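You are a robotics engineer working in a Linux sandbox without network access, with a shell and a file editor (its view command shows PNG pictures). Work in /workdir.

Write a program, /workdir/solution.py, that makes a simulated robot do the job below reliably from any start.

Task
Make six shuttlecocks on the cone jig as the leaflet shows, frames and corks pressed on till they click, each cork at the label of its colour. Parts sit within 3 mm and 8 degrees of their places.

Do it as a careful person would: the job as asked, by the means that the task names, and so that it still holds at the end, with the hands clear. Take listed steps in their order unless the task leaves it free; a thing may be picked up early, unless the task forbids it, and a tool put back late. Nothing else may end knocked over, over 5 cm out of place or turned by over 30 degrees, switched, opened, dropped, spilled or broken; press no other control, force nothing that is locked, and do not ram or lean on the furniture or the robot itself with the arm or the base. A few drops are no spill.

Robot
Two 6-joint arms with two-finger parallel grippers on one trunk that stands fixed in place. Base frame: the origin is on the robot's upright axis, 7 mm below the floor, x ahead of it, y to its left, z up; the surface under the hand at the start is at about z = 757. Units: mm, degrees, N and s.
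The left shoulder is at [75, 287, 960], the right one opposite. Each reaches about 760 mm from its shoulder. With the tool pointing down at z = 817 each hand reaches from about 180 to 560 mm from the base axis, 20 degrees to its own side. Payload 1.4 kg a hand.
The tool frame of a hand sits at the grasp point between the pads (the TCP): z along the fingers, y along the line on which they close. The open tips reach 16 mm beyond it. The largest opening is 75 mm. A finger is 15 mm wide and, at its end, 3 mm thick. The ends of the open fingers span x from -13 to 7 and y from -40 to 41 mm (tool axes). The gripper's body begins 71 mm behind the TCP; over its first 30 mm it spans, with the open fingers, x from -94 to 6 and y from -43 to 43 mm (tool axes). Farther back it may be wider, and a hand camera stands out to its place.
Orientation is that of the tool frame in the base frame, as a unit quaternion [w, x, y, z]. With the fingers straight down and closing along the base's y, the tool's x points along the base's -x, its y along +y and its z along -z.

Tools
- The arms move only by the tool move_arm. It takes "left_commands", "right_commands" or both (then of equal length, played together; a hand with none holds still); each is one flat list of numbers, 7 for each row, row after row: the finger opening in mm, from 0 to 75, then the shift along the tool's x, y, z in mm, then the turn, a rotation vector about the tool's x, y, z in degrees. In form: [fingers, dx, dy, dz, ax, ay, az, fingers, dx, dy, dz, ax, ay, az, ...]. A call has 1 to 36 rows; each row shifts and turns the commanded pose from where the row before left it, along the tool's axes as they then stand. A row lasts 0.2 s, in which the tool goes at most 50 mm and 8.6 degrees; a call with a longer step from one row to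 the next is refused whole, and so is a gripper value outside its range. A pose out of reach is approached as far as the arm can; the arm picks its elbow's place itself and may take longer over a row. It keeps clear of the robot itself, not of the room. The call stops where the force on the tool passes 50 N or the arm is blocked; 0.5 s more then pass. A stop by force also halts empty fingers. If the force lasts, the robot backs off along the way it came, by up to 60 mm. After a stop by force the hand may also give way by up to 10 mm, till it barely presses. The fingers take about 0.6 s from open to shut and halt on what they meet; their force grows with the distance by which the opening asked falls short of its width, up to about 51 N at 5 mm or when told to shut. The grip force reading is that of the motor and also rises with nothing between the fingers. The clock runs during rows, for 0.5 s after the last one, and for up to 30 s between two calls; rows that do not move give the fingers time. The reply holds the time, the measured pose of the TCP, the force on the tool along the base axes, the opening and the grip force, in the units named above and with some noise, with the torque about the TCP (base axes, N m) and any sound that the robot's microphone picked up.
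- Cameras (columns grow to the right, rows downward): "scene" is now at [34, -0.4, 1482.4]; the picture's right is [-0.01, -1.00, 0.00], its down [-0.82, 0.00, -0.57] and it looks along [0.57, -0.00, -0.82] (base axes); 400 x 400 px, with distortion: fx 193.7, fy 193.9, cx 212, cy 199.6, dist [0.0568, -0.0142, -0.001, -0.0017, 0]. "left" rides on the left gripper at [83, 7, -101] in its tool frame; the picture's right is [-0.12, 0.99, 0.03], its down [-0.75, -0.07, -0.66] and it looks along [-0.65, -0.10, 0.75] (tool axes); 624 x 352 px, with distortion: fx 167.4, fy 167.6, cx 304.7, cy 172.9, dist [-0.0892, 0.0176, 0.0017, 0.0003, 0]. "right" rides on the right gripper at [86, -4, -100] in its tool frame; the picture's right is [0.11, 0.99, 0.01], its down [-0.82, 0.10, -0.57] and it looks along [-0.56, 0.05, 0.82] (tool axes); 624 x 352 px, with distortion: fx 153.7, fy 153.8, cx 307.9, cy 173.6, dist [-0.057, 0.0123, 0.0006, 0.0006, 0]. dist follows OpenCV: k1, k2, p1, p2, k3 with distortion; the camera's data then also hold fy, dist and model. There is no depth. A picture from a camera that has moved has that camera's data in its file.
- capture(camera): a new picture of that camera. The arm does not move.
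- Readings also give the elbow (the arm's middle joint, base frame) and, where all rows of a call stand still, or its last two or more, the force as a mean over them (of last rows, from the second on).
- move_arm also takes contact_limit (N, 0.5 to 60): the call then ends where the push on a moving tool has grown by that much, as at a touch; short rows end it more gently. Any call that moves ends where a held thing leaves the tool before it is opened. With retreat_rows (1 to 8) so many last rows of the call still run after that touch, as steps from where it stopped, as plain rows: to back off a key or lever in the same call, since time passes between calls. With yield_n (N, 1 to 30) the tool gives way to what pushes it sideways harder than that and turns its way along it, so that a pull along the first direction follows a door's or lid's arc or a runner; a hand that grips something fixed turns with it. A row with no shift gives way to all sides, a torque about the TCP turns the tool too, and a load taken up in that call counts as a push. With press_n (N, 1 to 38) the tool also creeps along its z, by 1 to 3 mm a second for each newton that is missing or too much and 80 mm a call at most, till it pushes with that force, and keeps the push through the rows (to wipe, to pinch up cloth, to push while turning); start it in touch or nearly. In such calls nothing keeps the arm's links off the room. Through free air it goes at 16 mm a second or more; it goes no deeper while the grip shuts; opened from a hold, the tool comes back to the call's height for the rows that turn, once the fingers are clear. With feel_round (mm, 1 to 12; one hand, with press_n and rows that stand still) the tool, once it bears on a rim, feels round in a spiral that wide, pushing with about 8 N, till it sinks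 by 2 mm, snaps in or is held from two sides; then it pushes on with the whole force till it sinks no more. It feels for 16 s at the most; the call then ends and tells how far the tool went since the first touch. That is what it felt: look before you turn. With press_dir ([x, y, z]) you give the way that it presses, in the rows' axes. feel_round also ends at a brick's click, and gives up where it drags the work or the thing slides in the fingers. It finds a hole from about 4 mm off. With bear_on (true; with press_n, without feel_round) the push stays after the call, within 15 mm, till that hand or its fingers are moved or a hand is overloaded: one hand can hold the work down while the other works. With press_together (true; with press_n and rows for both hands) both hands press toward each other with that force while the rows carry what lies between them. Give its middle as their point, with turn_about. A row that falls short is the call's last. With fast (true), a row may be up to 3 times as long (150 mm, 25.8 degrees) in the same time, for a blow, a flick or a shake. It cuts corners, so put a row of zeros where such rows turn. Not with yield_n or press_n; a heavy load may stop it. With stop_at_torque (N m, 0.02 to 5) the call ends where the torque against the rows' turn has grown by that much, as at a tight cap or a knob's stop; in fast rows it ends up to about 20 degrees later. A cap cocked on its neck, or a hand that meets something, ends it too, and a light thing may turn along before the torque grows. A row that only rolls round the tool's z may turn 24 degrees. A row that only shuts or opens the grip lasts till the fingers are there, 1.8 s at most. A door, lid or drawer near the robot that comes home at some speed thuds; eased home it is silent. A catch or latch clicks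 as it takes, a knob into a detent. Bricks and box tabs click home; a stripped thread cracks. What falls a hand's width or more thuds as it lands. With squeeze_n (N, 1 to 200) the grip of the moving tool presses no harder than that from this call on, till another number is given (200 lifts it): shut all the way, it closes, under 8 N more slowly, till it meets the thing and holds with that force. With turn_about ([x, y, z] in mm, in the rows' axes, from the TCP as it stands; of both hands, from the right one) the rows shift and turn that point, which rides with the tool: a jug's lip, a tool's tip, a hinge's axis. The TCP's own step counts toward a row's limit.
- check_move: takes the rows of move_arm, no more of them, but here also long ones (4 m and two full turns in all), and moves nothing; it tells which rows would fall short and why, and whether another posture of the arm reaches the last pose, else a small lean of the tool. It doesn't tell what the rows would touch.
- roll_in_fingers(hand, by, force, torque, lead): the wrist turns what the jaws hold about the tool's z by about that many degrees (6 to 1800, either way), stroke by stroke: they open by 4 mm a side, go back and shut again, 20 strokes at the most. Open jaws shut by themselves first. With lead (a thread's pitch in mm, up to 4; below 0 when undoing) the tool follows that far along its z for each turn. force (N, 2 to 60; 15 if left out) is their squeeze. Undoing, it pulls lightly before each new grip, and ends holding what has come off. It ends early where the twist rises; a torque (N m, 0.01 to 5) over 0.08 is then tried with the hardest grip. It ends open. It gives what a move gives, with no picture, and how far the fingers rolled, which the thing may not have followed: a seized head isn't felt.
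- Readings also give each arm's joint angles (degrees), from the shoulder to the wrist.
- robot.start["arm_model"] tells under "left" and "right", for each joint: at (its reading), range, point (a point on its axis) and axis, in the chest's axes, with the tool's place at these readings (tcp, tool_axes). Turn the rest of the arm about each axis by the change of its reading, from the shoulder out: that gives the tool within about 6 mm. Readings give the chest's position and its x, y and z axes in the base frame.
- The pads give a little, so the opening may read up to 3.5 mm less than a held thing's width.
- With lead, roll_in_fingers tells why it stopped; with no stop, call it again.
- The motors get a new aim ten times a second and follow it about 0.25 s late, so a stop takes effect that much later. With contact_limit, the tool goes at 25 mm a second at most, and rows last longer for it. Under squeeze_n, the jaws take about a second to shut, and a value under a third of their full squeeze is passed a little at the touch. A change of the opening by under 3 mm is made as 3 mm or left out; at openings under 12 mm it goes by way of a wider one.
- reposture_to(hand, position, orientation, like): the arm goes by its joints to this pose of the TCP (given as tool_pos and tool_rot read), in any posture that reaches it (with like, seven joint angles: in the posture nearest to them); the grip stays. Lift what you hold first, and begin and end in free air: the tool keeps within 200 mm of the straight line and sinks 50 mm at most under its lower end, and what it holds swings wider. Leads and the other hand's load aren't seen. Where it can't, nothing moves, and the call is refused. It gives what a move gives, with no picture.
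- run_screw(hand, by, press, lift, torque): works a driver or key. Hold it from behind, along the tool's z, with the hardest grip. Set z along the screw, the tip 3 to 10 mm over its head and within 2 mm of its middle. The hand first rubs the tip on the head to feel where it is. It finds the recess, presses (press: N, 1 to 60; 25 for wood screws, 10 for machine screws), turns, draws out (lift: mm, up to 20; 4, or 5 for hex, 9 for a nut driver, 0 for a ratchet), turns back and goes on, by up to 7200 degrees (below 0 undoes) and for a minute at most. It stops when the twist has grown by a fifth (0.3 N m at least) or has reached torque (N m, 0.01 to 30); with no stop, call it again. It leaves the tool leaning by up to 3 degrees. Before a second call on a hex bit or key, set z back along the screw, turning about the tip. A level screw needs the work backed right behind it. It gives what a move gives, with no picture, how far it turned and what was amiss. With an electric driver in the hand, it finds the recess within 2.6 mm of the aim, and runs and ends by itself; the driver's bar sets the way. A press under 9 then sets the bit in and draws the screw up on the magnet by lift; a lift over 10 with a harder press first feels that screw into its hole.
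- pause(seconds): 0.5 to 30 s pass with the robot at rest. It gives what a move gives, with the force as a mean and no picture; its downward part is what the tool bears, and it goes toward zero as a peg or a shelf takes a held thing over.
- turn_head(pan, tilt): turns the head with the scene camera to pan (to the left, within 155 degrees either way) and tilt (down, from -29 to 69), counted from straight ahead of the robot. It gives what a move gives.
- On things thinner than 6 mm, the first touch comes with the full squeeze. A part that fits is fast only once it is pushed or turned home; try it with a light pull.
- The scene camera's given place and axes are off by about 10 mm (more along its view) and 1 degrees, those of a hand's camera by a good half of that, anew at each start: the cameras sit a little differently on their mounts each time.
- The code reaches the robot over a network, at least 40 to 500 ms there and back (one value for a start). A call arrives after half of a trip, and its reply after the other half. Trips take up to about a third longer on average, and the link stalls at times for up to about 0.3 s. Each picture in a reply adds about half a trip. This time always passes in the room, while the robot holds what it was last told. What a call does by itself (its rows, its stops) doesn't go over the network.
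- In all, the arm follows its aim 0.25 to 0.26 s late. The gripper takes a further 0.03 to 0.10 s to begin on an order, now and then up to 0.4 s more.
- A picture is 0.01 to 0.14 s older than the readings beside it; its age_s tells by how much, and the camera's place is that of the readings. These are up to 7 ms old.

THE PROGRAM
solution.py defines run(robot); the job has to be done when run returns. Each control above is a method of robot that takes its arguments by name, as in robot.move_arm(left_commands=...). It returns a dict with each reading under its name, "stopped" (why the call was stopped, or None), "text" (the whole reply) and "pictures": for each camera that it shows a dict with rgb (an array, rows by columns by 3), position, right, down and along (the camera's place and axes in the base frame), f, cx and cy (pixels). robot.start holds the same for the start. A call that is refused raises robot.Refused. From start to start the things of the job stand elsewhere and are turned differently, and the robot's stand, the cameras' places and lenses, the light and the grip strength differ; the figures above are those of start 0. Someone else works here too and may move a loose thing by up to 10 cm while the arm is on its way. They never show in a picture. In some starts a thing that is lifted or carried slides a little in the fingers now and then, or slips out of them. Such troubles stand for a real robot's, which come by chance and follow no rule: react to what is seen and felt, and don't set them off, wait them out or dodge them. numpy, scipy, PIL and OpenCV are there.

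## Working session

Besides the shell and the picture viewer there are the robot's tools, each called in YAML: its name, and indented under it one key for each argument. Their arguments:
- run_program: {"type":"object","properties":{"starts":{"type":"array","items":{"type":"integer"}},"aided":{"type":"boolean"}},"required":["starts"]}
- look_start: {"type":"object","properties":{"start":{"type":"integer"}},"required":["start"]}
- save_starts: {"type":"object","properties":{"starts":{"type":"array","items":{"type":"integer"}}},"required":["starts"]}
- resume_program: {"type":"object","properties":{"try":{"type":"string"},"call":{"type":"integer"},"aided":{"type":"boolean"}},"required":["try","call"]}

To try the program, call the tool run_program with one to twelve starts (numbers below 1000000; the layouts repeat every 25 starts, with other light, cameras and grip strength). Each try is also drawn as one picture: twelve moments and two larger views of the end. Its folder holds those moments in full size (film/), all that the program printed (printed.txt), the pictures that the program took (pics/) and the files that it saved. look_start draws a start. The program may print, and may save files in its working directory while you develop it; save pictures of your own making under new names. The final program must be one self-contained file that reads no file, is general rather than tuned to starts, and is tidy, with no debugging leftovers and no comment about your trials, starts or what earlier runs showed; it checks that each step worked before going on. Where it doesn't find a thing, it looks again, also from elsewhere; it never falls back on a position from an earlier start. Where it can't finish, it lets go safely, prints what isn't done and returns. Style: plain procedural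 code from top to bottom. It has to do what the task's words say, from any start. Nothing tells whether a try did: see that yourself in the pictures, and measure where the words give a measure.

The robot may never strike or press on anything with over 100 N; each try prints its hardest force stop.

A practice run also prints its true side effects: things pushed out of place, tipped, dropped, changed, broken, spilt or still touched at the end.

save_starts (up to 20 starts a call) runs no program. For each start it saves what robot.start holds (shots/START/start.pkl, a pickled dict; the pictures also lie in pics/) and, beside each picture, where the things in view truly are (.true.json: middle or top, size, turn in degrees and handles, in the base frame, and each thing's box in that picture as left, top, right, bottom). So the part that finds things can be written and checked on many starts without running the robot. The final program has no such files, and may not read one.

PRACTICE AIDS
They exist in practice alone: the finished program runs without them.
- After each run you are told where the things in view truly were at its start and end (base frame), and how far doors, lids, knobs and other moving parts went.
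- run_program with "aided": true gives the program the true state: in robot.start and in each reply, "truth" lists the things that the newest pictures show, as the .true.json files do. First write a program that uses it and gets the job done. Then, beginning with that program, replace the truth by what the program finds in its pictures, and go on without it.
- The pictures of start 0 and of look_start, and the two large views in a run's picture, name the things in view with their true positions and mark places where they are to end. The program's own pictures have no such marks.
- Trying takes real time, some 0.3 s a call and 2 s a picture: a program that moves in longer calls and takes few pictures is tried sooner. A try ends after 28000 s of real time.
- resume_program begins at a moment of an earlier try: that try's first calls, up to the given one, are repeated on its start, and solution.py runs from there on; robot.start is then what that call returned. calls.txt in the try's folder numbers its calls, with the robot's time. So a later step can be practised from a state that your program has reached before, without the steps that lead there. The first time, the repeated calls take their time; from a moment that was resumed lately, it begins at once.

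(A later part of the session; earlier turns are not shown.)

```bash
cd /workdir && ls && ls runs 2>/dev/null | tail -20; cat x32.py; cat b.sh; cat mkfinal.py
```

```text
all.sh
b.sh
dev.py
ds
ds.py
e1.py
e10.py
e11.py
e12.py
e2.py
e3.py
e4.py
e5.py
e6.py
e7.py
e8.py
e9.py
ed.py
fin.py
geo.py
load.py
m.py
mk.py
mkfinal.py
mont.py
n.sh
nn.sh
old
ov.py
pics
pm.py
rp.py
runs
shots
solution.py
src
st1.py
start0
t12.py
t13.py
t14.py
t15.py
t16.py
t17.py
t18.py
t20.py
t21.py
t22.py
t23.py
t24.py
t25.py
t26.py
t27.py
t28.py
t29.py
t30.py
t31.py
t32.py
t33.py
t34.py
t35.py
t36.py
t37.py
t38.py
t39.py
t40.py
t41.py
t42.py
t43.py
t44.py
t45.py
t46.py
t47.py
t48.py
t49.py
t50.py
t51.py
t52.py
t53.py
t54.py
t55.py
t56.py
t57.py
t58.py
t59.py
t60.py
t61.py
t62.py
t63.py
t64.py
t65.py
t66.py
t67.py
t68.py
t69.py
t70.py
t71.py
t72.py
t73.py
t74.py
t75.py
tr.py
v
x0.py
x1.py
x2.py
x20.py
x21.py
x22.py
x3.py
x30.py
x31.py
x32.py
x4.py
x5.py
x6.py
xd.py
xr.py
029_start317
029_start318
029_start319
029_start320
029_start321
029_start322
029_start323
030_start316
030_start323
031_start206
031_start218
031_start224
031_start323
032_start323
033_start323
034_start166
034_start218
034_start224
034_start305
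034_start323
VAR = [0]
_touch = touch_down
def touch_down(hand, pose, point):
    if VAR[0] == 0: return _touch(hand, pose, point)
    command(hand, glide(hand, as_read(hand, *pose)[0] - S.aim[hand][0]))
    VAR[1:] = [off_by(hand, pose)[2]]
    for _ in range(3):
        if off_by(hand, pose)[2] > .4:
            command(hand, [raised(S.aim[hand], -off_by(hand, pose)[2] - .5)] * 2)
def true_frame(place):
    T = [t for t in S.robot.truth if 'frame' in t['name']]
    return np.array(min(T, key=lambda t: length(np.array(t['centre'][:2]) - place[:2]))['centre'], float)
def main(robot):
    begin(robot); survey(0)
    for part in [p for p in S.parts if p.kind == 'frame']:
        ways = ways_to_part(part)
        keys = [min([k for k in ways if k[0] == h], key=ways.get, default=None) for h in HANDS]
        keys += [min([k for k in ways if k[1] >= 28 and k not in keys], key=ways.get, default=None)]
        for hand, tilt in [k for k in keys if k]:
            for var in (1, 0):
                if not any(part is p for p in S.parts): break
                yaw = ways[hand, tilt][1]; VAR[:] = [var]; Z = rot([0, 0, np.radians(yaw)])
                if not visit(hand, part, tilt, yaw) or part.kind != 'frame': break
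                S.opening[hand], above = OPEN_WIDTH['frame'] * S.x[SCALE], tool_pose(hand)
                t0 = true_frame(part_place(S.x, part))
                ok = straddle(hand, part, tilt, yaw); foot = part_place(S.x, part)
                def rel():
                    p, R = tool_pose(hand); return (foot + [0, 0, 34.5 * S.x[SCALE]] - p - R @ TIP_CORNER) @ Z
                r0 = rel(); t1 = true_frame(foot)
                set_opening(hand, 0., squeeze_n=10.); t = true_frame(foot)
                say('EXP', var, hand[0], tilt, int(ok), length((foot - shoulder(hand))[:2]), *r0, *rel(), *((t1 - t0) @ Z)[:2], *((t - t1) @ Z)[:2], S.reply[hand + '_opening'] - 10.1 * S.x[SCALE], int(bool(S.reply['stopped'])), VAR[-1])
                set_opening(hand, 30.); move(hand, above, step=10.)
                S.x[part.spot] += (t - t0)[:2]; loosen(part.spot, 3.)
    park()
run = harness(main)
#!/bin/bash
cd /workdir; cat src/p*.py dev.py "$@" > solution.py; python3 -c "import solution"
import glob,re
s=''.join(open(f).read().rstrip('\n')+'\n\n\n' for f in sorted(glob.glob('/workdir/src/p*.py')))
s=s.replace("""    agreed = observe(view, free)
    if len(agreed) < 2: say('FEW MARKS', len(agreed), bool(S.held))
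    return agreed
""","    observe(view, free)\n")
s=re.sub(r"    else:\n +say\('HELD UNFIT'.*\n","",s)
s=re.sub(r"(?m)^ +say\(.*\n","",s)
assert 'say(' not in s
open('/workdir/solution.py','w').write(s.rstrip('\n')+'\n')
```

```bash
cd /workdir && cat src/p8_job.py
```

```text
# ---------------------------------------------------------------- looking around

def rest_pose(hand):
    *place, tilt = OUTLOOKS[S.outlook][2][hand]
    return np.array(place, float), tool_axes(bearing(hand, np.array(place)), tilt)


def off_by(hand, pose):
    return tool_pose(hand)[0] - pose[0]


def travel(hand, goal, fine=True):
    """Takes a hand to a pose, with the other one out of its way; tells whether it got there."""
    if S.busy != hand:
        park()
    S.busy = hand
    if S.astray[hand]:  # the robot's commanded pose is in doubt; in free air it equals the readings
        move(hand, *route(hand, rest_pose(hand)), step=25., fine=True)
        S.aim[hand], S.astray[hand] = read_pose(hand, S.reply), False
    poses = route(hand, goal)
    move(hand, poses[0], step=25.)
    move(hand, *poses, fine=fine)
    return length(off_by(hand, goal)) < 20


def park():
    if S.busy:
        travel(S.busy, rest_pose(S.busy), fine=False)
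        S.busy = None


def look(hand):
    """Takes a picture with a hand's camera and brings the map and the held part up to date."""
    view = capture(hand)
    free = free_pixels(view)
    if S.held:
        follow_held(view, free)
    agreed = observe(view, free)
    if len(agreed) < 2: say('FEW MARKS', len(agreed), bool(S.held))
    return agreed


def held_in_camera(hand):
    """The held part's shape, and its centre and axes in the frame of the hand's camera."""
    held, (place, axes) = S.held, mount_of(hand, S.x[ARM[hand]][MOUNT])
    mark = held.foot + MARK[held.part.kind] * S.x[SCALE] * held.axes[:, 2]
    return shape_of(held.part.kind), (mark - place) @ axes, axes.T @ held.axes


def follow_held(view, free):
    """Notes how far the held part has slid along the fingers, and masks it in the picture."""
    held, outward = S.held, mount_of(view.camera, S.x[ARM[view.camera]][MOUNT])[1][2]
    slide = max(np.arange(-3, 10, .25), key=lambda slide: (
        likeness_to(held.imprint, view, (held.slid + slide) * outward) - max(.02 * slide, -.08 * slide)))
    if abs(slide) > .6:
        say('SLID', slide)
        held.slid += slide
        held.foot[2] += slide
    hide(free, outline(view.lens, *held_in_camera(view.camera)))


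def measure_held(hand):
    """Corrects the place of a part that has just been gripped, and notes how it looks there."""
    view, held = capture(hand), S.held
    shape, centre, axes = held_in_camera(hand)
    match = fit(view, free_pixels(view), shape, centre, axes, 2)
    clear = held.part.kind == 'cork' or unit(centre) @ axes[:, 2] < -.17
    if clear and match and match.score > .15 and length(match.centre - centre) < 3:
        spread = axes @ np.diag([1., .5, .3]) ** 2 @ axes.T
        noise = .2 ** 2 * np.eye(3) + np.outer(centre, centre)
        change = spread @ np.linalg.solve(spread + noise, match.centre - centre)
        held.foot += mount_of(hand, S.x[ARM[hand]][MOUNT])[1] @ change
        say('  held', match.score, change @ axes)
    else:
        say('HELD UNFIT', match and match.score, match and (match.centre - centre) @ axes)
    held.imprint = take_imprint(view, *held_in_camera(hand))


def take_outlook(number):
    """Turns the head and moves both waiting hands as one of the outlooks says."""
    park()
    S.outlook = number % len(OUTLOOKS)
    for hand in HANDS:
        move(hand, rest_pose(hand))
    S.reply = S.robot.turn_head(pan=OUTLOOKS[S.outlook][0], tilt=OUTLOOKS[S.outlook][1])


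def overview():
    """Brings the list of loose parts up to date with the head camera, both arms out of its view."""
    def near(place, others):
        return any(length((place - other)[:2]) < 14 for other in others)

    park()
    view = capture('scene')
    observe(view)
    spots = [(kind, place) for likeness, kind, place in spot_parts(view, whiteness(view))
             if likeness > .55 and inland(place).min() > 8 and place[0] < 860 and place[1] > -700]
    S.parts = [part for part in S.parts if near(part_place(S.x, part), [place for _, place in spots])]
    S.strays = [stray for stray in S.strays if near(stray, [place for _, place in spots])]
    for kind, place in spots:
        if len(S.parts) < MOST_PARTS - 1 and not near(place, [part_place(S.x, part) for part in S.parts] + S.strays):
            enter(new_part(kind), place, 30.)
    observe(view)
    say('overview', [sum(part.kind == kind for part in S.parts) for kind in KINDS], len(S.strays))
    S.stale = False


def calibrate(hand):
    """Measures an arm's errors with its camera; tells whether that saw the jig where it is mapped."""
    views, S.busy = [], hand
    for x, y, z, tilt, swing in CALIBRATION_POSES:
        place = np.array([x, y * SIDE[hand], z], float)
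        move(hand, (place, tool_axes(bearing(hand, place) + swing * SIDE[hand], tilt)))
        views.append(capture(hand))
    S.x[ARM[hand]][MOUNT] = find_mount(hand, views)
    counts = [sum(not mark.part for mark in observe(view)) for view in views]
    say('  calibrated' if sum(counts) > 19 else 'CALIBRATED', hand, counts)
    park()
    return sum(counts) >= 10


def survey(outlook):
    """Maps the table afresh, from the head and from each hand; tells whether the map is sound."""
    clear_map()
    take_outlook(outlook)
    view = capture('scene')
    if not find_jig(view):
        return False
    observe(view)
    find_surroundings(view)
    overview()
    if not all(calibrate(hand) for hand in HANDS):
        return False
    find_surroundings(view)
    overview()
    return {colour_of(hue) for hue in S.label_hues.values()} == set(COLOURS)


def visit(hand, part, tilt, yaw):
    """Brings the open hand over a part and looks at it; tells whether it stands there."""
    S.opening[hand] = OPEN_WIDTH['crown'] * S.x[SCALE]
    pose = grip_pose(hand, part.kind, part_place(S.x, part), tilt, yaw)
    height = max(35., 75 - pose[0][2], HEIGHT[part.kind] + 45 - camera_height(hand, pose))
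    back = rot([0, 0, np.radians(bearing(hand, pose[0]))])[:, 0] * (spare_reach(hand, *raised(pose, height)) < 5)
    if not travel(hand, off_wall(hand, (pose[0] + height * UP - 12 * back, pose[1]))):
        part.failures += 1
        return False
    view = capture(hand)
    S.P[part.spot, part.spot] += 4 * np.eye(2)
    observe(view)
    if part.base or identify(view, part):
        part.misses, part.known = 0, True
        return True
    say('NOT THERE', part.kind, S.x[part.spot])
    forget(part)
    S.strays.append(part_place(S.x, part))
    S.stale = True
    return False


def inspect(part):
    """Has a close look at a part whose kind, colour or place is in doubt."""
    picks = ways_to_part(part)
    part.misses, part.known = 0, True
    if picks:
        hand, tilt = min(picks, key=picks.get)
        if visit(hand, part, tilt, picks[hand, tilt][1]):
            look(hand)


def check_seats(seats):
    """Makes sure of what is on these cones, with further looks where a picture leaves a doubt."""
    view = capture(S.busy or 'left')
    observe(view)
    for seat in seats:
        levels = [level_seen(view, seat)]
        for hand, pose in viewpoints(seat_place(S.x, seat, 0.))[:2]:
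            if levels[-1] != seat.level:
                S.opening[hand] = 75.
                travel(hand, pose)
                view = capture(hand)
                observe(view)
                levels.append(level_seen(view, seat))
        seat.seen = max([level for level in levels[::-1] if level is not None], key=levels.count, default=None)
        say('  seen' if len(seats) > 1 and seat.seen == seat.level or levels == [seat.level] else 'SEEN', seat.row, seat.column, seat.level, levels)
        if seat.level and seat.seen == 0:
            seat.level, seat.failures, S.stale = 0, seat.failures + 1, True


# ---------------------------------------------------------------- handling the parts

def holding(hand):
    return S.reply[hand + '_opening'] > .6 * S.held.width


def straddle(hand, part, tilt, yaw):
    """Lowers the open fingers on both sides of a part; tells whether they got there."""
    def grip():
        return grip_pose(hand, part.kind, part_place(S.x, part), tilt, yaw)

    for _ in range(4):
        arrived = move(hand, raised(grip(), 20. if part.kind == 'cork' else 13.), step=10., fine=True)
        look(hand)
        if not arrived or part.misses > 1:
            return False
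        if not part.misses and length(off_by(hand, grip())[:2]) < 1.5:
            break
    tips_rest = part.kind == 'frame' or part.kind == 'cork' and not part.base
    if tips_rest and camera_height(hand, grip()) > 1:
        touch_down(hand, grip(), TIP_CORNER)
    else:
        command(hand, glide(hand, as_read(hand, *grip())[0] - S.aim[hand][0]) + [as_read(hand, *grip())])
        for _ in range(3):
            if abs(off_by(hand, grip())[2]) > 1:
                move(hand, grip(), fine=True)
    say('pick', part.kind, hand, tilt, part_place(S.x, part)[:2], 'off', off_by(hand, grip()))
    return off_by(hand, grip())[2] < 3


def pick(hand, part, tilt, yaw):
    """Grips a standing part and lifts it a little; tells whether the hand has it."""
    kind, scale, colour = part.kind, S.x[SCALE], colour_of(part.hue)
    if not visit(hand, part, tilt, yaw) or (part.kind, colour_of(part.hue)) != (kind, colour):
        return False
    S.opening[hand], above = OPEN_WIDTH[kind] * scale, tool_pose(hand)
    around = straddle(hand, part, tilt, yaw) and colour_of(part.hue) == colour
    place, axes = shut(hand, SQUEEZE[kind]) if around else tool_pose(hand)
    width = S.reply[hand + '_opening']
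    if abs(width - GRIP_WIDTH[kind] * scale) > 2.5:
        say('BAD WIDTH', width, around)
        set_opening(hand, max(OPEN_WIDTH[kind] * scale, min(width + 8, 75.)))
        move(hand, above, step=10.)
        loosen(part.spot, 5.)
        part.failures += 1
        return False
    forget(part)
    S.held = SimpleNamespace(part=part, width=width, foot=(part_place(S.x, part) - place) @ axes * [1, 0, 1],
                             slid=0., axes=axes.T @ rot([0, 0, np.radians(yaw_of(axes))]))
    measure_held(hand)
    move(hand, raised((place, axes), 25.), step=10.)
    return True


def carry_pose(foot, yaw):
    """The tool's pose that has the held part upright with its foot at a place."""
    axes = rot([0, 0, np.radians(yaw)]) @ S.held.axes.T
    return foot - axes @ S.held.foot, axes


def let_go(hand):
    """Opens the hand and rises straight off the part."""
    kind, S.held = S.held.part.kind, None
    set_opening(hand, max(OPEN_WIDTH[kind], 36.) * S.x[SCALE])
    pose = tool_pose(hand)
    move(hand, raised(pose, 18.), aloft(hand, pose[0] + 35 * UP, yaw_of(pose[1]), tilt_of(pose[1])), step=12.)


def lose_held(hand):
    say('LOST', S.held.part.kind, S.reply['stopped'])
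    S.stale = True
    let_go(hand)


def set_down(hand, spots):
    """Stands the held part on the table, at the first of these places where it gets down."""
    part = S.held.part
    for foot, yaw in spots:
        if holding(hand) and travel(hand, carry_pose(foot + 25 * UP, yaw)) and holding(hand):
            look(hand)
            move(hand, carry_pose(foot + 9 * UP, yaw), step=10., fine=True)
            touch_down(hand, carry_pose(foot - UP, yaw), S.held.foot)
            say('  lowered', off_by(hand, carry_pose(foot, yaw)))
            if off_by(hand, carry_pose(foot, yaw))[2] < 8:
                break
    if not holding(hand):
        return lose_held(hand)
    place, axes = tool_pose(hand)
    enter(part, place + axes @ S.held.foot, 3.)
    let_go(hand)
    look(hand)
    S.stale = S.stale or part.misses > 0
    say('set down', foot, not part.misses)


def home_pose(seat, yaw):
    return carry_pose(seat_place(S.x, seat, SEATED[S.held.part.kind]), yaw)


def peck(hand, seat, yaw, aside):
    """Lowers the held part lightly onto its seat; gives its height over where it belongs."""
    perched = PERCHED[S.held.part.kind] * S.x[SCALE]
    look(hand)
    for _ in range(3):
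        place, axes = home_pose(seat, yaw)
        move(hand, (place + aside + (perched + 4.5) * UP, axes), step=8., fine=True)
        look(hand)
        if length((off_by(hand, home_pose(seat, yaw)) - aside)[:2]) < .9:
            break
    place, axes = home_pose(seat, yaw)
    say('  hover', off_by(hand, (place, axes)) @ rot([0, 0, np.radians(yaw)]))
    touch_down(hand, (place + aside + (perched - 2) * UP, axes), S.held.foot)
    return off_by(hand, (place, axes))[2] / S.x[SCALE]


def press(hand):
    """Pushes the held part straight down, harder and harder; tells whether it clicked."""
    q, start = read_joints(hand, S.reply), tool_pose(hand)
    down = strain(hand, q, S.held.foot, -UP)
    outward = strain(hand, q, S.held.foot, rot([0, 0, q[0]])[:, 0])
    for force in PRESS_FORCES:
        lean = max(force * down[3] - WRIST_STRAIN, 0) / -outward[3]
        pushed = command(hand, [forward(hand, q + force * down + lean * outward)] * 3, step=12.)
        if not pushed or S.clicks > 0 or length(off_by(hand, start)) > 7 + .6 * force:
            break
    say('  press', force, S.clicks > 0, off_by(hand, start), S.reply.get(hand + '_mean force'), lean, S.reply['stopped'])
    if pushed:
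        command(hand, [forward(hand, q + share * (force * down + lean * outward)) for share in (.75, .5, .25, 0, 0)])
    return S.clicks > 0


def insert(hand, seat, yaw):
    """Tries places around a seat till the held part sinks in, and presses it home."""
    kind, heights, presses, S.clicks = S.held.part.kind, [], 0, 0
    above = raised(home_pose(seat, yaw), 44. if kind == 'crown' else 24.)
    for ahead, left in PECKS:
        blocked = len(heights) > 2 and min(heights) > PERCHED[kind] + 4
        if blocked or presses == 3 or not holding(hand):
            break
        if (not heights or S.astray[hand]) and not (travel(hand, above) and holding(hand)):
            break
        heights.append(peck(hand, seat, yaw, rot([0, 0, np.radians(yaw)]) @ [ahead, left, 0]))
        say('  peck', len(heights) - 1, off_by(hand, home_pose(seat, yaw)) @ rot([0, 0, np.radians(yaw)]) / S.x[SCALE])
        limit = max(ENTERED[kind] + .25 * len(heights[1:4]), min(max(heights) - 2.4, PERCHED[kind]))
        if holding(hand) and (S.clicks or heights[-1] < limit):
            if kind == 'crown' or press(hand):
                return True
            presses += 1
            move(hand, raised(home_pose(seat, yaw), 16.), step=8., fine=True)
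    return False


def fit_part(hand, seat, yaw):
    """Puts the held part on a seat, or else back on the table."""
    part = S.held.part
    if insert(hand, seat, yaw):
        seat.level += 1
        let_go(hand)
        say('fitted', part.kind, seat.row, seat.column)
    elif holding(hand):
        seat.failures += 1
        grip = hand, tilt_of(S.held.axes.T)
        set_down(hand, free_spots(part, grip, grip) + [(part_place(S.x, part), yaw)])
    else:
        lose_held(hand)
    check_seats([seat])


def refit(seat):
    """Takes up a part that has fallen onto its seat, and fits it properly."""
    part, drops = new_part(KINDS[seat.level]), ways_to_seat(seat)
    part.hue = unit(S.label_hues[seat.column]) * (part.kind == 'cork')
    say('REFIT', part.kind)
    if drops:
        hand, tilt = min(drops, key=drops.get)
        enter(part, seat_place(S.x, seat, 0.), 1., SEATED[part.kind] + LOOSE[part.kind])
        if pick(hand, part, tilt, drops[hand, tilt][1]):
            return fit_part(hand, seat, drops[hand, tilt][1])
        forget(part)
    seat.failures += 1
    check_seats([seat])


def relay(part, picks, next_grip):
    """Moves a part to a place where it can be taken with another hand or tilt."""
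    part.failures += part.relays > 1
    for hand, tilt in sorted(picks, key=picks.get)[:4]:
        spots = free_spots(part, (hand, tilt), next_grip) or free_spots(part, (hand, tilt), (next_grip[0], 24))
        if spots:
            if pick(hand, part, tilt, picks[hand, tilt][1]):
                part.relays += 1
                set_down(hand, spots)
            return
    part.failures += 1


def in_doubt(part):
    """Whether a part has to be looked at closely before any plan is made with it."""
    level = KINDS.index(part.kind)
    surplus = sum(other.kind == part.kind for other in S.parts) > sum(seat.level <= level for seat in S.seats)
    return part.misses > 4 or not part.known and (surplus or part.kind == 'cork' and not colour_of(part.hue))


def bring(part, seat, picks, drops):
    """Fits a part if one grip serves for taking and fitting it; else prepares the way for that."""
    direct = direct_ways(part, picks, drops)
    neighbours = [other for other in S.parts if 0 < length(S.x[other.spot] - S.x[part.spot]) < 130]
    if direct:
        hand, tilt = min(direct, key=direct.get)
        if pick(hand, part, tilt, picks[hand, tilt][1]):
            fit_part(hand, seat, drops[hand, tilt][1])
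    elif not drops:
        seat.failures += 1
    elif picks:
        relay(part, picks, min(drops, key=drops.get))
    else:
        say('NO WAY', part.kind, S.x[part.spot])
        part.failures += 1
        if neighbours:
            nearest = min(neighbours, key=lambda other: length(S.x[other.spot] - S.x[part.spot]))
            relay(nearest, ways_to_part(nearest), min(drops, key=drops.get))


def fit_all(kind):
    """Does one step of the leaflet: fits a part of this kind on every cone that is ready for it."""
    searches = 0
    for _ in range(60):
        seats = [seat for seat in S.seats if seat.level == KINDS.index(kind) and seat.failures < 3]
        if not seats:
            break
        occupied = [seat for seat in seats if seat.seen == seat.level + 1]
        if occupied:
            refit(occupied[0])
            continue
        if S.stale or any(part.misses > 4 for part in S.parts):
            say('OVERVIEW', S.stale, [(part.kind, part.misses, S.x[part.spot]) for part in S.parts if part.misses > 4])
            overview()
        doubtful = [part for part in S.parts if in_doubt(part)]
        unknown = [part for part in S.parts if not part.known]
        usable = [part for part in S.parts if part.kind == kind and part.failures < 4]
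        choice = None if doubtful else choose(usable, seats)
        if choice:
            bring(*choice)
        elif doubtful or unknown and searches:
            part = max(doubtful or unknown, key=lambda part: part.misses - part.sightings)
            say('INSPECT', part.kind, S.x[part.spot], part.misses, len(doubtful))
            inspect(part)
        elif searches < len(OUTLOOKS):
            say('SEARCH', kind)
            searches, S.strays, S.stale = searches + 1, [], True
            take_outlook(S.outlook + 1)
        else:
            break


def report():
    for seat in S.seats:
        cone = 'the %s cone at the %s label' % ('far' if seat.row > 0 else 'near', colour_of(S.label_hues[seat.column]))
        if seat.level < len(KINDS):
            print('Not done: %s lacks its %s.' % (cone, ', '.join(KINDS[seat.level:])))
        elif seat.seen != seat.level:
            print('Not sure: no upright cork is to be seen on %s.' % cone)


def run(robot):
    begin(robot)
    if not any(survey(outlook) for outlook in range(len(OUTLOOKS))):
        print('Not done: the cone jig was not found.')
        return
    for _ in range(2):
        for kind in KINDS:
            fit_all(kind)
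        check_seats(S.seats)
        if all(seat.level == len(KINDS) for seat in S.seats):
            break
    park()
    report()
```

```bash
cd /workdir && ls runs/034_start323; for d in runs/034_*; do echo $d; cat $d/notes* 2>/dev/null | grep EXP; done | cut -c1-170
```

```text
calls.txt
film
film.png
log.pkl
notes.txt
pics
printed.txt
snaps.pkl
solution.py
runs/034_start166
[33] EXP 1 r 12 1 425.65 5.36 -0.73 -0.27 4.97 -0.30 0.16 0.00 0.00 0.00 0.00 -0.03 0 0.25
[42] EXP 0 r 12 1 425.65 4.32 -0.02 0.21 2.92 0.81 -0.46 0.00 0.00 0.00 0.00 0.07 0 0
[51] EXP 1 r 28 1 426.89 2.05 0.35 0.45 1.91 0.34 0.34 0.00 0.00 0.00 0.00 -0.03 0 -0.44
[60] EXP 0 r 28 1 427.10 4.06 0.70 0.25 4.02 0.28 0.25 0.00 0.00 0.00 0.00 -0.03 0 0
[71] EXP 1 l 16 1 523.23 4.85 -0.36 0.97 4.07 -0.55 0.78 0.00 0.00 0.00 0.00 0.10 0 -0.98
[82] EXP 0 l 16 1 523.61 4.17 -0.01 0.90 4.04 -0.31 0.90 0.00 0.00 0.00 0.00 -0.00 0 0
[93] EXP 1 r 12 1 362.32 5.58 0.60 0.08 5.41 0.66 -0.00 0.00 0.00 0.00 0.00 -0.20 0 -0.10
[102] EXP 0 r 12 1 362.38 3.73 -0.08 -0.09 3.62 0.56 -0.09 0.00 0.00 0.87 -0.50 -0.01 0 0
[113] EXP 1 l 28 1 524.42 3.00 0.61 1.06 1.58 0.43 0.80 0.00 0.00 0.80 -0.60 -0.00 0 -1.05
[122] EXP 0 l 28 1 524.95 3.48 -0.64 1.03 3.38 -0.43 1.02 0.00 0.00 0.60 0.80 -0.00 0 0
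[132] EXP 1 l 56 0 707.72 1.34 -0.81 -10.26 0.76 0.11 -12.16 0.00 0.00 0.00 0.00 -9.80 0 1
[146] EXP 1 l 48 1 662.94 -0.98 0.56 0.18 -2.65 0.83 0.01 0.00 0.00 0.00 0.00 0.00 0 -0.18
[155] EXP 0 l 48 1 663.60 -0.77 -0.45 0.28 -0.94 -0.11 0.13 0.00 0.00 0.68 0.73 0.00 0 0
[166] EXP 1 r 12 1 469.08 3.95 1.29 0.54 1.11 0.43 -0.29 0.00 0.00 2.90 -0.75 -0.01 0 -0.54
[177] EXP 0 r 12 1 472.09 4.69 1.29 0.45 4.62 1.40 0.55 0.00 0.00 -0.25 -0.97 -0.21 0 0
[186] EXP 1 r 28 1 472.70 1.52 -0.76 1.03 0.62 -0.79 0.65 0.00 0.00 1.22 0.72 -0.21 0 -1.03
[195] EXP 0 r 28 1 473.49 2.23 0.48 0.49 3.81 -0.24 0.28 0.00 0.00 -1.22 -0.72 -0.01 0 0
[209] EXP 1 l 12 1 450.89 3.54 -0.54 -0.35 3.38 -0.72 -0.56 0.00 0.00 0.00 0.00 0.08 0 0.43
[218] EXP 0 l 12 1 451.01 5.11 0.03 -0.70 4.51 -0.87 -0.94 0.99 0.17 -0.34 1.97 0.08 0 0
[232] EXP 1 r 52 1 689.12 -3.58 -0.12 0.48 -5.41 0.31 -0.05 0.00 0.00 0.00 0.00 -0.72 0 0.59
[241] EXP 0 r 52 1 689.12 -1.84 -0.03 0.71 -2.42 0.03 0.10 0.00 0.00 -0.76 -0.65 -0.21 0 0
[259] EXP 1 l 28 1 450.94 1.22 0.24 -0.73 -0.38 0.03 -0.69 0.00 0.00 1.16 -0.81 -0.22 0 0.90
[268] EXP 0 l 28 1 452.17 1.96 -0.36 -0.48 1.99 -0.56 -0.48 0.00 0.00 -0.17 0.99 -0.22 0 0
runs/034_start218
[33] EXP 1 r 12 1 490.22 3.86 -0.15 0.17 2.78 0.58 -0.01 0.00 0.00 0.00 0.00 -0.13 0 -0.19
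[42] EXP 0 r 12 1 490.43 3.64 0.11 0.09 3.53 0.32 -0.11 0.00 0.00 0.00 0.00 0.28 0 0
[51] EXP 1 r 28 1 490.50 2.47 0.41 0.04 1.19 0.00 -0.26 0.00 0.00 0.00 0.00 -0.12 0 -0.03
[60] EXP 0 r 28 1 490.54 2.72 0.62 0.32 1.97 0.46 -0.08 0.00 0.00 0.00 0.00 0.29 0 0
[72] EXP 1 l 28 1 580.03 1.49 -0.19 -0.09 0.05 0.03 -0.30 0.00 0.00 0.68 0.73 -0.09 0 0.09
[81] EXP 0 l 28 1 580.75 3.83 1.83 -0.03 3.93 0.66 -0.25 0.00 0.00 -0.68 -0.73 0.31 0 0
[98] EXP 1 l 40 1 626.27 -0.32 0.12 -0.31 -1.41 -0.09 0.32 0.00 0.00 0.50 0.86 -0.09 0 0.32
[107] EXP 0 l 40 1 627.27 1.45 0.07 0.39 0.22 0.42 0.44 0.00 0.00 1.23 -1.87 -0.09 0 0
[118] EXP 1 r 12 1 319.54 4.29 0.55 0.42 4.19 0.16 0.22 0.00 0.00 0.98 -0.18 0.30 0 -0.43
[127] EXP 0 r 12 1 319.98 4.18 0.26 0.37 -0.94 2.71 -1.15 0.00 0.00 4.37 -3.87 0.30 0 0
[136] EXP 1 r 28 1 325.30 1.58 -0.40 0.20 0.45 0.32 0.10 0.00 0.00 0.00 0.00 0.30 0 -0.19
[145] EXP 0 r 28 1 325.38 1.67 -0.01 -0.23 1.53 -0.18 -0.23 0.00 0.00 0.00 0.00 -0.10 0 0
[159] EXP 1 l 12 1 310.70 5.01 0.00 -0.34 3.64 0.28 -0.47 0.00 0.00 0.00 0.00 0.30 0 0.51
[168] EXP 0 l 12 1 310.70 4.16 0.31 -0.67 3.18 0.51 -0.83 0.00 0.00 0.00 0.00 0.30 0 0
[182] EXP 1 r 36 1 606.32 -0.28 0.21 -0.21 -1.24 0.59 -0.42 0.00 0.00 0.50 -0.87 -0.11 0 0.61
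[191] EXP 0 r 36 1 606.54 0.81 0.41 -0.08 0.50 0.66 -0.28 0.00 0.00 -0.50 0.87 -0.12 0 0
[205] EXP 1 l 28 1 310.85 1.04 -0.37 -0.62 -0.43 -0.26 -0.58 0.97 0.24 0.97 0.24 0.29 0 0.74
[214] EXP 0 l 28 1 312.71 1.69 -0.28 -0.87 1.17 -0.01 -1.06 0.00 0.00 0.97 0.24 0.29 0 0
[226] EXP 1 l 12 1 373.64 4.54 0.09 -0.56 3.15 -0.19 -0.76 0.00 0.00 -0.61 0.79 -0.11 0 0.74
[235] EXP 0 l 12 1 372.84 3.64 0.25 -0.87 2.74 0.05 -1.04 0.00 0.00 0.79 0.61 0.29 0 0
[247] EXP 1 r 12 1 478.53 3.78 -0.18 -0.25 3.31 0.23 -0.24 0.00 0.00 0.00 0.00 0.29 0 0.53
[256] EXP 0 r 12 1 478.82 4.55 0.13 -0.25 4.21 -0.04 -0.16 0.00 0.00 0.00 0.00 -0.11 0 0
[270] EXP 1 l 28 1 375.72 -0.53 0.37 -0.66 -1.73 0.31 -0.62 1.40 -0.19 0.00 0.00 -0.11 0 0.93
[279] EXP 0 l 28 1 377.57 1.45 0.26 -0.84 0.98 -0.54 -0.66 0.79 0.61 0.79 0.61 0.29 0 0
[289] EXP 1 l 12 1 413.46 3.92 -0.05 -0.37 3.31 0.05 -0.54 0.00 0.00 -0.76 0.65 0.29 0 0.48
[298] EXP 0 l 12 1 413.96 4.80 0.70 -0.43 4.15 -0.09 -0.46 0.00 0.00 0.65 0.76 -0.11 0 0
[309] EXP 1 r 12 1 394.90 3.89 -0.69 -0.40 3.06 -0.14 -0.19 0.00 0.00 0.73 0.69 0.29 0 0.38
[318] EXP 0 r 12 1 395.00 4.39 -0.55 -0.18 4.17 -0.06 -0.17 0.00 0.00 0.00 0.00 0.29 0 0
[329] EXP 1 l 28 1 414.51 1.08 -0.41 -0.26 0.96 -0.32 -0.26 0.76 -0.65 -0.10 1.41 -0.11 0 0.25
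[338] EXP 0 l 28 1 414.97 1.62 -0.20 -0.53 1.12 0.07 -0.70 0.00 0.00 0.65 0.76 -0.11 0 0
runs/034_start224
[33] EXP 1 l 12 1 449.50 3.59 0.06 0.95 3.81 0.20 1.10 0.00 0.00 0.86 -0.50 0.20 0 -0.95
[42] EXP 0 l 12 1 449.99 4.47 1.03 0.65 4.25 1.25 1.14 0.00 0.00 0.00 0.00 0.20 0 0
[53] EXP 1 r 12 1 308.96 4.98 -0.50 0.50 4.21 -0.42 0.45 0.00 0.00 -0.73 0.68 -0.21 0 -0.54
[62] EXP 0 r 12 1 309.00 3.87 0.41 0.28 3.18 -0.42 0.12 0.68 0.73 0.73 -0.68 -0.21 0 0
[73] EXP 1 l 28 1 450.09 1.58 0.22 0.88 0.24 -0.17 0.28 0.00 0.00 1.37 0.36 0.19 0 -0.88
[82] EXP 0 l 28 1 452.50 1.82 -0.44 0.63 2.02 -0.78 0.62 0.50 0.86 0.00 0.00 0.19 0 0
[96] EXP 1 l 12 1 235.08 3.49 -0.04 -0.49 2.81 0.11 -0.62 0.00 0.00 0.00 0.00 0.28 0 0.62
[105] EXP 0 l 12 1 233.03 4.25 0.05 -0.50 4.18 -0.20 -0.60 0.97 0.26 0.00 0.00 0.18 0 0
[120] EXP 1 r 32 1 584.05 -1.47 -0.07 -0.38 -3.44 -0.29 -0.53 0.92 0.39 2.23 -0.15 0.18 0 1.11
[129] EXP 0 r 32 1 586.89 1.00 0.44 -0.62 0.91 -0.05 -0.70 0.00 0.00 0.39 -0.92 0.28 0 0
[141] EXP 1 r 28 1 588.24 0.32 -0.56 -0.68 -0.46 -0.50 -0.37 0.92 0.39 0.00 0.00 0.19 0 0.68
[150] EXP 0 r 28 1 588.99 1.76 0.47 -0.81 0.87 0.36 -0.57 0.00 0.00 1.31 -0.53 0.18 0 0
[162] EXP 1 l 40 1 631.43 0.33 0.70 0.51 -2.01 0.03 -1.28 0.00 0.00 0.00 0.00 0.19 0 -0.49
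[171] EXP 0 l 40 1 631.69 1.32 0.27 0.81 1.34 0.04 0.69 0.91 -0.42 -0.91 0.42 -0.01 0 0
[184] EXP 1 r 12 1 267.97 4.54 0.42 0.55 3.84 -0.06 0.28 0.00 0.00 0.00 0.00 0.18 0 -0.58
[193] EXP 0 r 12 1 268.33 4.53 -0.03 0.43 4.53 -0.13 0.52 0.00 0.00 0.00 0.00 0.18 0 0
[202] EXP 1 r 28 1 268.28 1.21 -0.15 0.23 -0.12 -0.99 0.23 0.00 0.00 1.10 0.89 0.18 0 -0.22
[211] EXP 0 r 28 1 268.99 1.33 0.14 0.06 1.26 0.23 -0.14 0.00 0.00 0.00 0.00 0.18 0 0
[227] EXP 1 l 32 1 587.72 0.75 0.66 0.61 -0.43 0.88 0.45 0.00 0.00 1.41 0.15 -0.01 0 0.49
[236] EXP 0 l 32 1 589.11 1.81 2.27 1.26 0.96 0.92 0.48 0.00 0.00 1.56 -1.26 -0.01 0 0
[247] EXP 1 r 12 1 396.03 4.39 0.44 -0.19 3.45 0.32 -0.60 0.00 0.00 0.93 -0.36 0.29 0 0.18
[256] EXP 0 r 12 1 397.79 3.67 0.19 -0.67 2.66 0.60 -0.64 -0.36 -0.93 0.93 -0.36 0.19 0 0
[265] EXP 1 r 28 1 399.03 1.68 -0.59 -0.22 0.51 0.03 -0.52 0.93 -0.36 0.00 0.00 0.19 0 0.23
[274] EXP 0 r 28 1 399.69 2.11 0.33 -0.27 1.70 -0.30 -0.37 0.00 0.00 0.00 0.00 0.19 0 0
[287] EXP 1 l 52 0 684.01 -0.27 -0.81 -10.11 -0.15 -1.09 -10.89 0.00 0.00 0.00 0.00 -10.12 0 1
runs/034_start305
[36] EXP 1 l 60 1 719.29 -0.46 -0.30 0.38 -1.60 -0.63 0.92 0.00 0.00 0.89 -0.46 0.19 0 -0.39
[47] EXP 0 l 60 1 720.50 -1.19 -0.25 1.72 -0.54 0.12 1.45 0.00 0.00 0.46 0.89 -0.10 0 0
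[58] EXP 1 r 12 1 338.43 4.79 -0.24 0.39 4.44 -0.42 0.51 0.00 0.00 0.90 1.09 0.20 0 -0.42
[67] EXP 0 r 12 1 338.89 4.25 -0.07 0.65 4.57 0.06 0.53 0.00 0.00 0.00 0.00 -0.10 0 0
[76] EXP 1 r 28 1 339.02 1.84 0.43 0.36 0.71 -0.32 0.20 0.00 0.00 0.00 0.00 -0.10 0 -0.36
[85] EXP 0 r 28 1 339.23 2.01 -0.19 0.32 0.83 -1.23 -0.76 0.00 0.00 0.80 2.09 -0.10 1 0
[95] EXP 1 r 20 1 543.71 1.89 -0.04 -0.10 0.39 -0.78 -0.37 0.00 0.00 0.00 0.00 -0.41 0 0.10
[104] EXP 0 r 20 1 544.89 3.13 0.59 -0.15 2.80 -0.28 -0.16 0.00 0.00 0.00 0.00 -0.11 0 0
[113] EXP 1 r 28 1 544.78 2.17 0.27 -0.15 0.96 -0.53 -0.32 0.00 0.00 0.00 0.00 -0.11 0 0.15
[124] EXP 0 r 28 1 545.48 1.84 0.58 0.06 1.82 0.15 -0.04 0.00 0.00 0.00 0.00 -0.11 0 0
[138] EXP 1 l 12 1 438.54 4.64 0.28 -0.59 3.38 0.29 -0.90 0.00 0.00 -0.09 -1.00 -0.11 0 0.65
[147] EXP 0 l 12 1 438.78 4.11 0.52 -0.87 3.45 0.58 -1.06 0.00 0.00 0.00 0.00 -0.10 0 0
[159] EXP 1 l 28 1 439.03 0.54 0.42 -0.75 -1.72 0.23 -0.53 1.00 -0.09 0.00 0.00 -0.40 0 0.84
[168] EXP 0 l 28 1 439.93 1.37 0.17 -0.78 1.33 0.65 -0.86 0.00 0.00 -0.09 -1.00 -0.10 0 0
[179] EXP 1 r 20 1 537.23 2.81 1.43 0.28 2.09 -0.09 -0.32 0.14 0.99 -0.14 -0.99 -0.11 0 -0.28
[188] EXP 0 r 20 1 537.70 3.15 0.60 -0.04 3.21 0.28 0.06 0.00 0.00 0.99 -0.14 -0.11 0 0
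[197] EXP 1 r 28 1 538.16 1.07 -0.16 0.02 -1.15 0.19 -0.56 0.00 0.00 1.98 -0.29 -0.10 0 -0.02
[208] EXP 0 r 28 1 538.99 2.46 0.38 -0.10 2.58 0.55 0.00 -0.14 -0.99 0.00 0.00 0.20 0 0
[220] EXP 1 l 48 1 661.99 0.16 -1.55 0.29 -1.38 -0.53 -0.62 0.00 0.00 1.05 1.70 0.20 0 -0.27
[229] EXP 0 l 48 1 662.69 -0.52 -0.36 0.38 -0.31 -0.57 0.28 0.00 0.00 -0.33 1.38 -0.10 0 0
[240] EXP 1 r 12 1 350.98 5.31 0.27 0.48 3.80 0.01 0.05 0.00 0.00 1.10 0.89 -0.10 0 -0.50
[249] EXP 0 r 12 1 352.21 5.53 0.10 0.22 5.31 0.10 0.14 0.00 0.00 0.99 -0.10 0.20 0 0
[258] EXP 1 r 28 1 353.31 1.16 -0.30 0.18 0.95 -0.37 0.04 0.00 0.00 1.10 0.89 -0.40 0 -0.17
[267] EXP 0 r 28 1 353.69 1.81 0.38 -0.11 1.51 0.41 -0.29 0.00 0.00 0.00 0.00 -0.10 0 0
[281] EXP 1 l 28 1 574.49 1.58 0.15 0.28 0.75 -0.53 0.17 0.00 0.00 0.00 0.00 0.20 0 -0.28
[290] EXP 0 l 28 1 574.62 1.66 0.37 0.39 2.08 0.52 0.31 0.00 0.00 0.00 0.00 0.20 0 0
[301] EXP 1 r 12 1 405.42 4.37 0.12 -0.06 3.69 0.45 -0.15 0.00 0.00 0.92 -0.40 -0.40 0 0.06
[310] EXP 0 r 12 1 405.56 4.69 0.02 -0.54 4.41 -0.31 -0.72 0.00 0.00 0.00 0.00 -0.10 0 0
[319] EXP 1 r 28 1 405.92 1.38 -0.05 -0.33 0.71 -0.44 -0.50 0.00 0.00 0.40 0.92 -0.10 0 0.33
[328] EXP 0 r 28 1 406.52 1.92 -0.93 -0.26 1.75 -0.50 -0.31 0.00 0.00 -0.92 0.40 -0.10 0 0
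runs/034_start323
[33] EXP 1 l 12 1 347.67 5.23 0.17 -0.20 4.10 0.17 -0.10 0.00 0.00 0.00 0.00 0.03 0 0.17
[42] EXP 0 l 12 1 347.90 3.93 0.48 0.07 3.73 0.21 -0.03 0.00 0.00 0.00 0.00 0.03 0 0
[59] EXP 1 l 16 1 509.97 4.24 -0.25 1.17 3.18 -0.02 0.50 0.00 0.00 0.00 0.00 0.03 0 -1.18
[68] EXP 0 l 16 1 510.86 3.57 1.13 1.24 3.43 1.12 0.74 0.57 0.82 0.82 -0.57 0.04 0 0
[79] EXP 1 r 12 1 337.81 4.65 -0.52 0.52 5.23 0.15 0.47 0.00 0.00 -1.38 -0.32 0.03 0 -0.56
[88] EXP 0 r 12 1 336.70 5.07 -0.30 0.39 5.12 0.79 0.30 1.38 0.32 -0.53 -0.85 0.03 0 0
[99] EXP 1 l 28 1 512.82 2.19 -0.29 1.04 2.01 0.33 0.75 0.00 0.00 0.00 0.00 0.03 0 -1.04
[108] EXP 0 l 28 1 513.12 1.74 -0.60 0.65 2.35 -0.47 0.66 0.00 0.00 0.57 0.82 0.03 0 0
[117] EXP 1 l 12 1 336.11 4.84 0.37 0.82 4.42 0.16 0.84 0.00 0.00 0.00 0.00 0.03 0 -0.85
[126] EXP 0 l 12 1 337.31 3.50 -0.15 0.02 3.42 0.24 0.02 4.96 -3.06 -0.03 2.24 0.02 0 0
[138] EXP 1 r 20 1 530.40 2.67 0.33 0.13 1.43 0.28 0.04 0.00 0.00 0.83 0.56 0.02 0 -0.14
[149] EXP 0 r 20 1 531.46 4.41 -0.78 -0.08 3.77 -0.32 -0.33 1.39 -0.27 0.00 0.00 0.02 0 0
[160] EXP 1 l 28 1 342.07 1.73 -0.65 0.85 0.05 0.50 0.58 0.00 0.00 1.35 -0.43 0.02 0 -0.84
[169] EXP 0 l 28 1 344.82 4.76 0.56 2.79 2.70 1.08 0.59 9.40 -0.76 4.93 -0.82 -10.18 0 0
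[178] EXP 1 l 48 1 663.58 -0.33 0.64 -0.23 -1.33 0.53 0.05 0.00 0.00 0.63 -0.78 0.03 0 0.26
[187] EXP 0 l 48 1 664.20 -0.16 -0.00 0.22 -0.52 0.54 0.21 0.00 0.00 -2.19 -0.47 0.04 0 0
[198] EXP 1 r 24 1 548.53 2.12 0.34 0.22 1.58 -0.27 0.14 0.00 0.00 0.94 -0.34 0.04 0 -0.22
[207] EXP 0 r 24 1 549.43 1.78 -0.40 0.08 1.81 -0.59 -0.01 1.61 1.55 -0.34 -0.94 0.04 0 0
[216] EXP 1 r 28 1 551.11 3.13 -0.64 0.61 0.98 0.16 0.39 0.00 0.00 1.55 -1.61 0.04 0 -0.60
[225] EXP 0 r 28 1 552.50 2.47 -0.48 0.53 2.66 -0.50 0.51 1.28 0.61 -0.34 -0.94 0.04 0 0
[236] EXP 1 l 24 1 544.03 1.76 -0.08 0.66 0.33 0.62 0.59 0.00 0.00 2.13 -0.67 0.04 0 -0.66
[245] EXP 0 l 24 1 545.90 2.02 0.05 0.29 2.28 0.14 0.29 0.00 0.00 0.70 0.72 0.04 0 0
[256] EXP 1 r 12 1 426.62 5.56 0.33 0.64 4.37 0.01 0.33 0.00 0.00 0.48 0.87 0.04 0 -0.67
[265] EXP 0 r 12 1 426.57 4.04 -0.22 0.45 4.81 -0.37 0.19 0.00 0.00 -0.87 0.48 0.04 0 0
[276] EXP 1 l 28 1 552.87 1.60 -0.44 0.63 0.40 0.33 0.57 0.00 0.00 0.70 0.72 -0.26 0 -0.63
[285] EXP 0 l 28 1 554.23 1.61 -0.29 0.53 2.26 0.09 0.52 0.70 0.72 0.72 -0.70 -0.26 0 0
```

```bash
cd /workdir && cat src/p6*.py; cat dev.py xr.py
```

```text
# ---------------------------------------------------------------- moving

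def command(hand, aims, step=40., **options):
    """Leads the commanded pose through aims in the base frame; tells whether it got there."""
    rows = []
    place, axes = S.aim[hand]
    for goal, goal_axes in aims:
        count = int(max(length(goal - place) / step, np.degrees(length(turn_of(axes.T @ goal_axes))) / 8)) + 1
        for left in range(count, 0, -1):
            shift = np.round((goal - place) @ axes / left, 1)  # the robot rounds rows like this
            turn = np.round(np.degrees(turn_of(axes.T @ goal_axes)) / left, 2)
            rows.append([S.opening[hand], *shift, *turn])
            place, axes = place + axes @ shift, axes @ rot(np.radians(turn))
    S.aim[hand] = place, axes
    for first in range(0, len(rows), 36):
        numbers = np.ravel(rows[first:first + 36]).tolist()
        try:
            S.reply = S.robot.move_arm(**{hand + '_commands': numbers}, **options)
        except S.robot.Refused:
            S.reply = dict(S.reply, stopped='refused', text='')
        S.clicks += any(sound in S.reply['text'].partition('heard')[2] for sound in ('snap', 'click'))
        if S.reply['stopped'] or 'out of reach' in S.reply['text']:
            S.aim[hand], S.astray[hand] = read_pose(hand, S.reply), True
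            return False
    return True


def shiver(hand, q, count=14):
    """A dying shake about the joint angles q, which takes the friction's slack out of the joints."""
    return [forward(hand, q + SHIVER * (-1) ** i * share) for i, share in enumerate(np.linspace(1, 0, count))]


def move(hand, *poses, step=40., fine=False):
    """Moves through poses in the table frame, in free air; tells whether nothing held it back."""
    aims = [as_read(hand, *pose) for pose in poses]
    arrived = command(hand, aims + (shiver(hand, inverse(hand, *aims[-1])[0]) if fine else aims[-1:]), step)
    if fine:
        (place, axes), (read_place, read_axes) = S.aim[hand], read_pose(hand, S.reply)
        if length(read_place - place) > 9:
            say('HELD BACK', read_place - place)
            S.astray[hand] = True
            return False
        gain = np.clip(length(read_place - place) / 8, .4, 1)
        S.aim[hand] = place + gain * (read_place - place), rot(gain * turn_of(read_axes @ axes.T)) @ axes
    return arrived


def glide(hand, way):
    """Aims that shift the tool on a straight line, each joint led by what its friction holds back."""
    place, axes = S.aim[hand]
    shares = np.linspace(0, 1, int(length(way) / 2.5) + 2)
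    angles = np.array([inverse(hand, place + share * way, axes)[0] for share in shares])
    lead = FRICTION * np.tanh((angles[1] - angles[0]) / np.radians(.05))
    return [forward(hand, q + lead) for q in angles[1:]]


def strain(hand, q, point, force):
    """How far each soft joint has to be commanded past q to exert a force at a point of the tool."""
    place, axes = forward(hand, q)
    return force @ jacobian(hand, q, place + axes @ point)[:3] / STIFFNESS


def touch_down(hand, pose, point):
    """Lowers the tool toward a pose till a point of it rests lightly on what is there."""
    q = joints_for(hand, *pose)[0]
    resting = q + strain(hand, q, point, -1.1 * UP)
    command(hand, glide(hand, forward(hand, q)[0] - S.aim[hand][0]) + shiver(hand, resting, 10))


def set_opening(hand, opening, **options):
    S.opening[hand] = float(opening)
    command(hand, [S.aim[hand]] * 3, **options)


def shut(hand, squeeze):
    """Closes the fingers gently, and only then squeezes; gives the pose at which they took hold."""
    set_opening(hand, 0., squeeze_n=10.)
    pose = tool_pose(hand)
    set_opening(hand, 0., squeeze_n=squeeze)
    return pose


# ---------------------------------------------------------------- development harness
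import pickle, traceback, time
np.set_printoptions(suppress=True, linewidth=200, precision=1)
class Rec:
    def __init__(s, robot):
        s.robot, s.start, s.Refused, s.log, s.truth = robot, robot.start, robot.Refused, [], None
        s.note('start', {}, robot.start)
    def note(s, name, kw, r):
        d = dict(r); d['pictures'] = {c: {k: v for k, v in p.items() if k != 'rgb'} for c, p in (r.get('pictures') or {}).items()}
        if r.get('truth'): s.truth = r['truth']
        s.log.append((name, kw, d))
        if r.get('stopped'): say('STOP', r['stopped'][:70])
        if name == 'move_arm' and 'out of reach' in r['text']: say('REACH')
        heard = r.get('text', '').partition('heard')[2][:30].split('\n')[0]
        if heard and 'snap' not in heard: say('HEARD', heard)
    def __getattr__(s, name):
        def call(**kw):
            try: r = getattr(s.robot, name)(**kw)
            except s.Refused as e: say('REFUSED', str(e)[:100]); raise
            s.note(name, kw, r); return r
        return call
NOTES, SNAPS = [], {}
def say(*a):
    NOTES.append('[%d] ' % (len(S.robot.log) - 1) + ' '.join('%.2f' % v if isinstance(v, (float, np.floating)) else str(v) for v in a))
_capture = capture
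def capture(camera):
    view = _capture(camera)
    SNAPS[len(S.robot.log) - 1] = pickle.dumps({k: v for k, v in vars(S).items() if k not in ('robot', 'lens')})
    return view
def harness(main):
    def run(robot):
        rec = Rec(robot); t0 = time.time()
        try: main(rec)
        except Exception: NOTES.append(traceback.format_exc()); print(NOTES[-1][-600:])
        say('END', time.time() - t0, time.process_time())
        pickle.dump(rec.log, open('log.pkl', 'wb')); pickle.dump(SNAPS, open('snaps.pkl', 'wb')); open('notes.txt', 'w').write('\n'.join(NOTES) + '\n')
    return run
run = harness(run)
```

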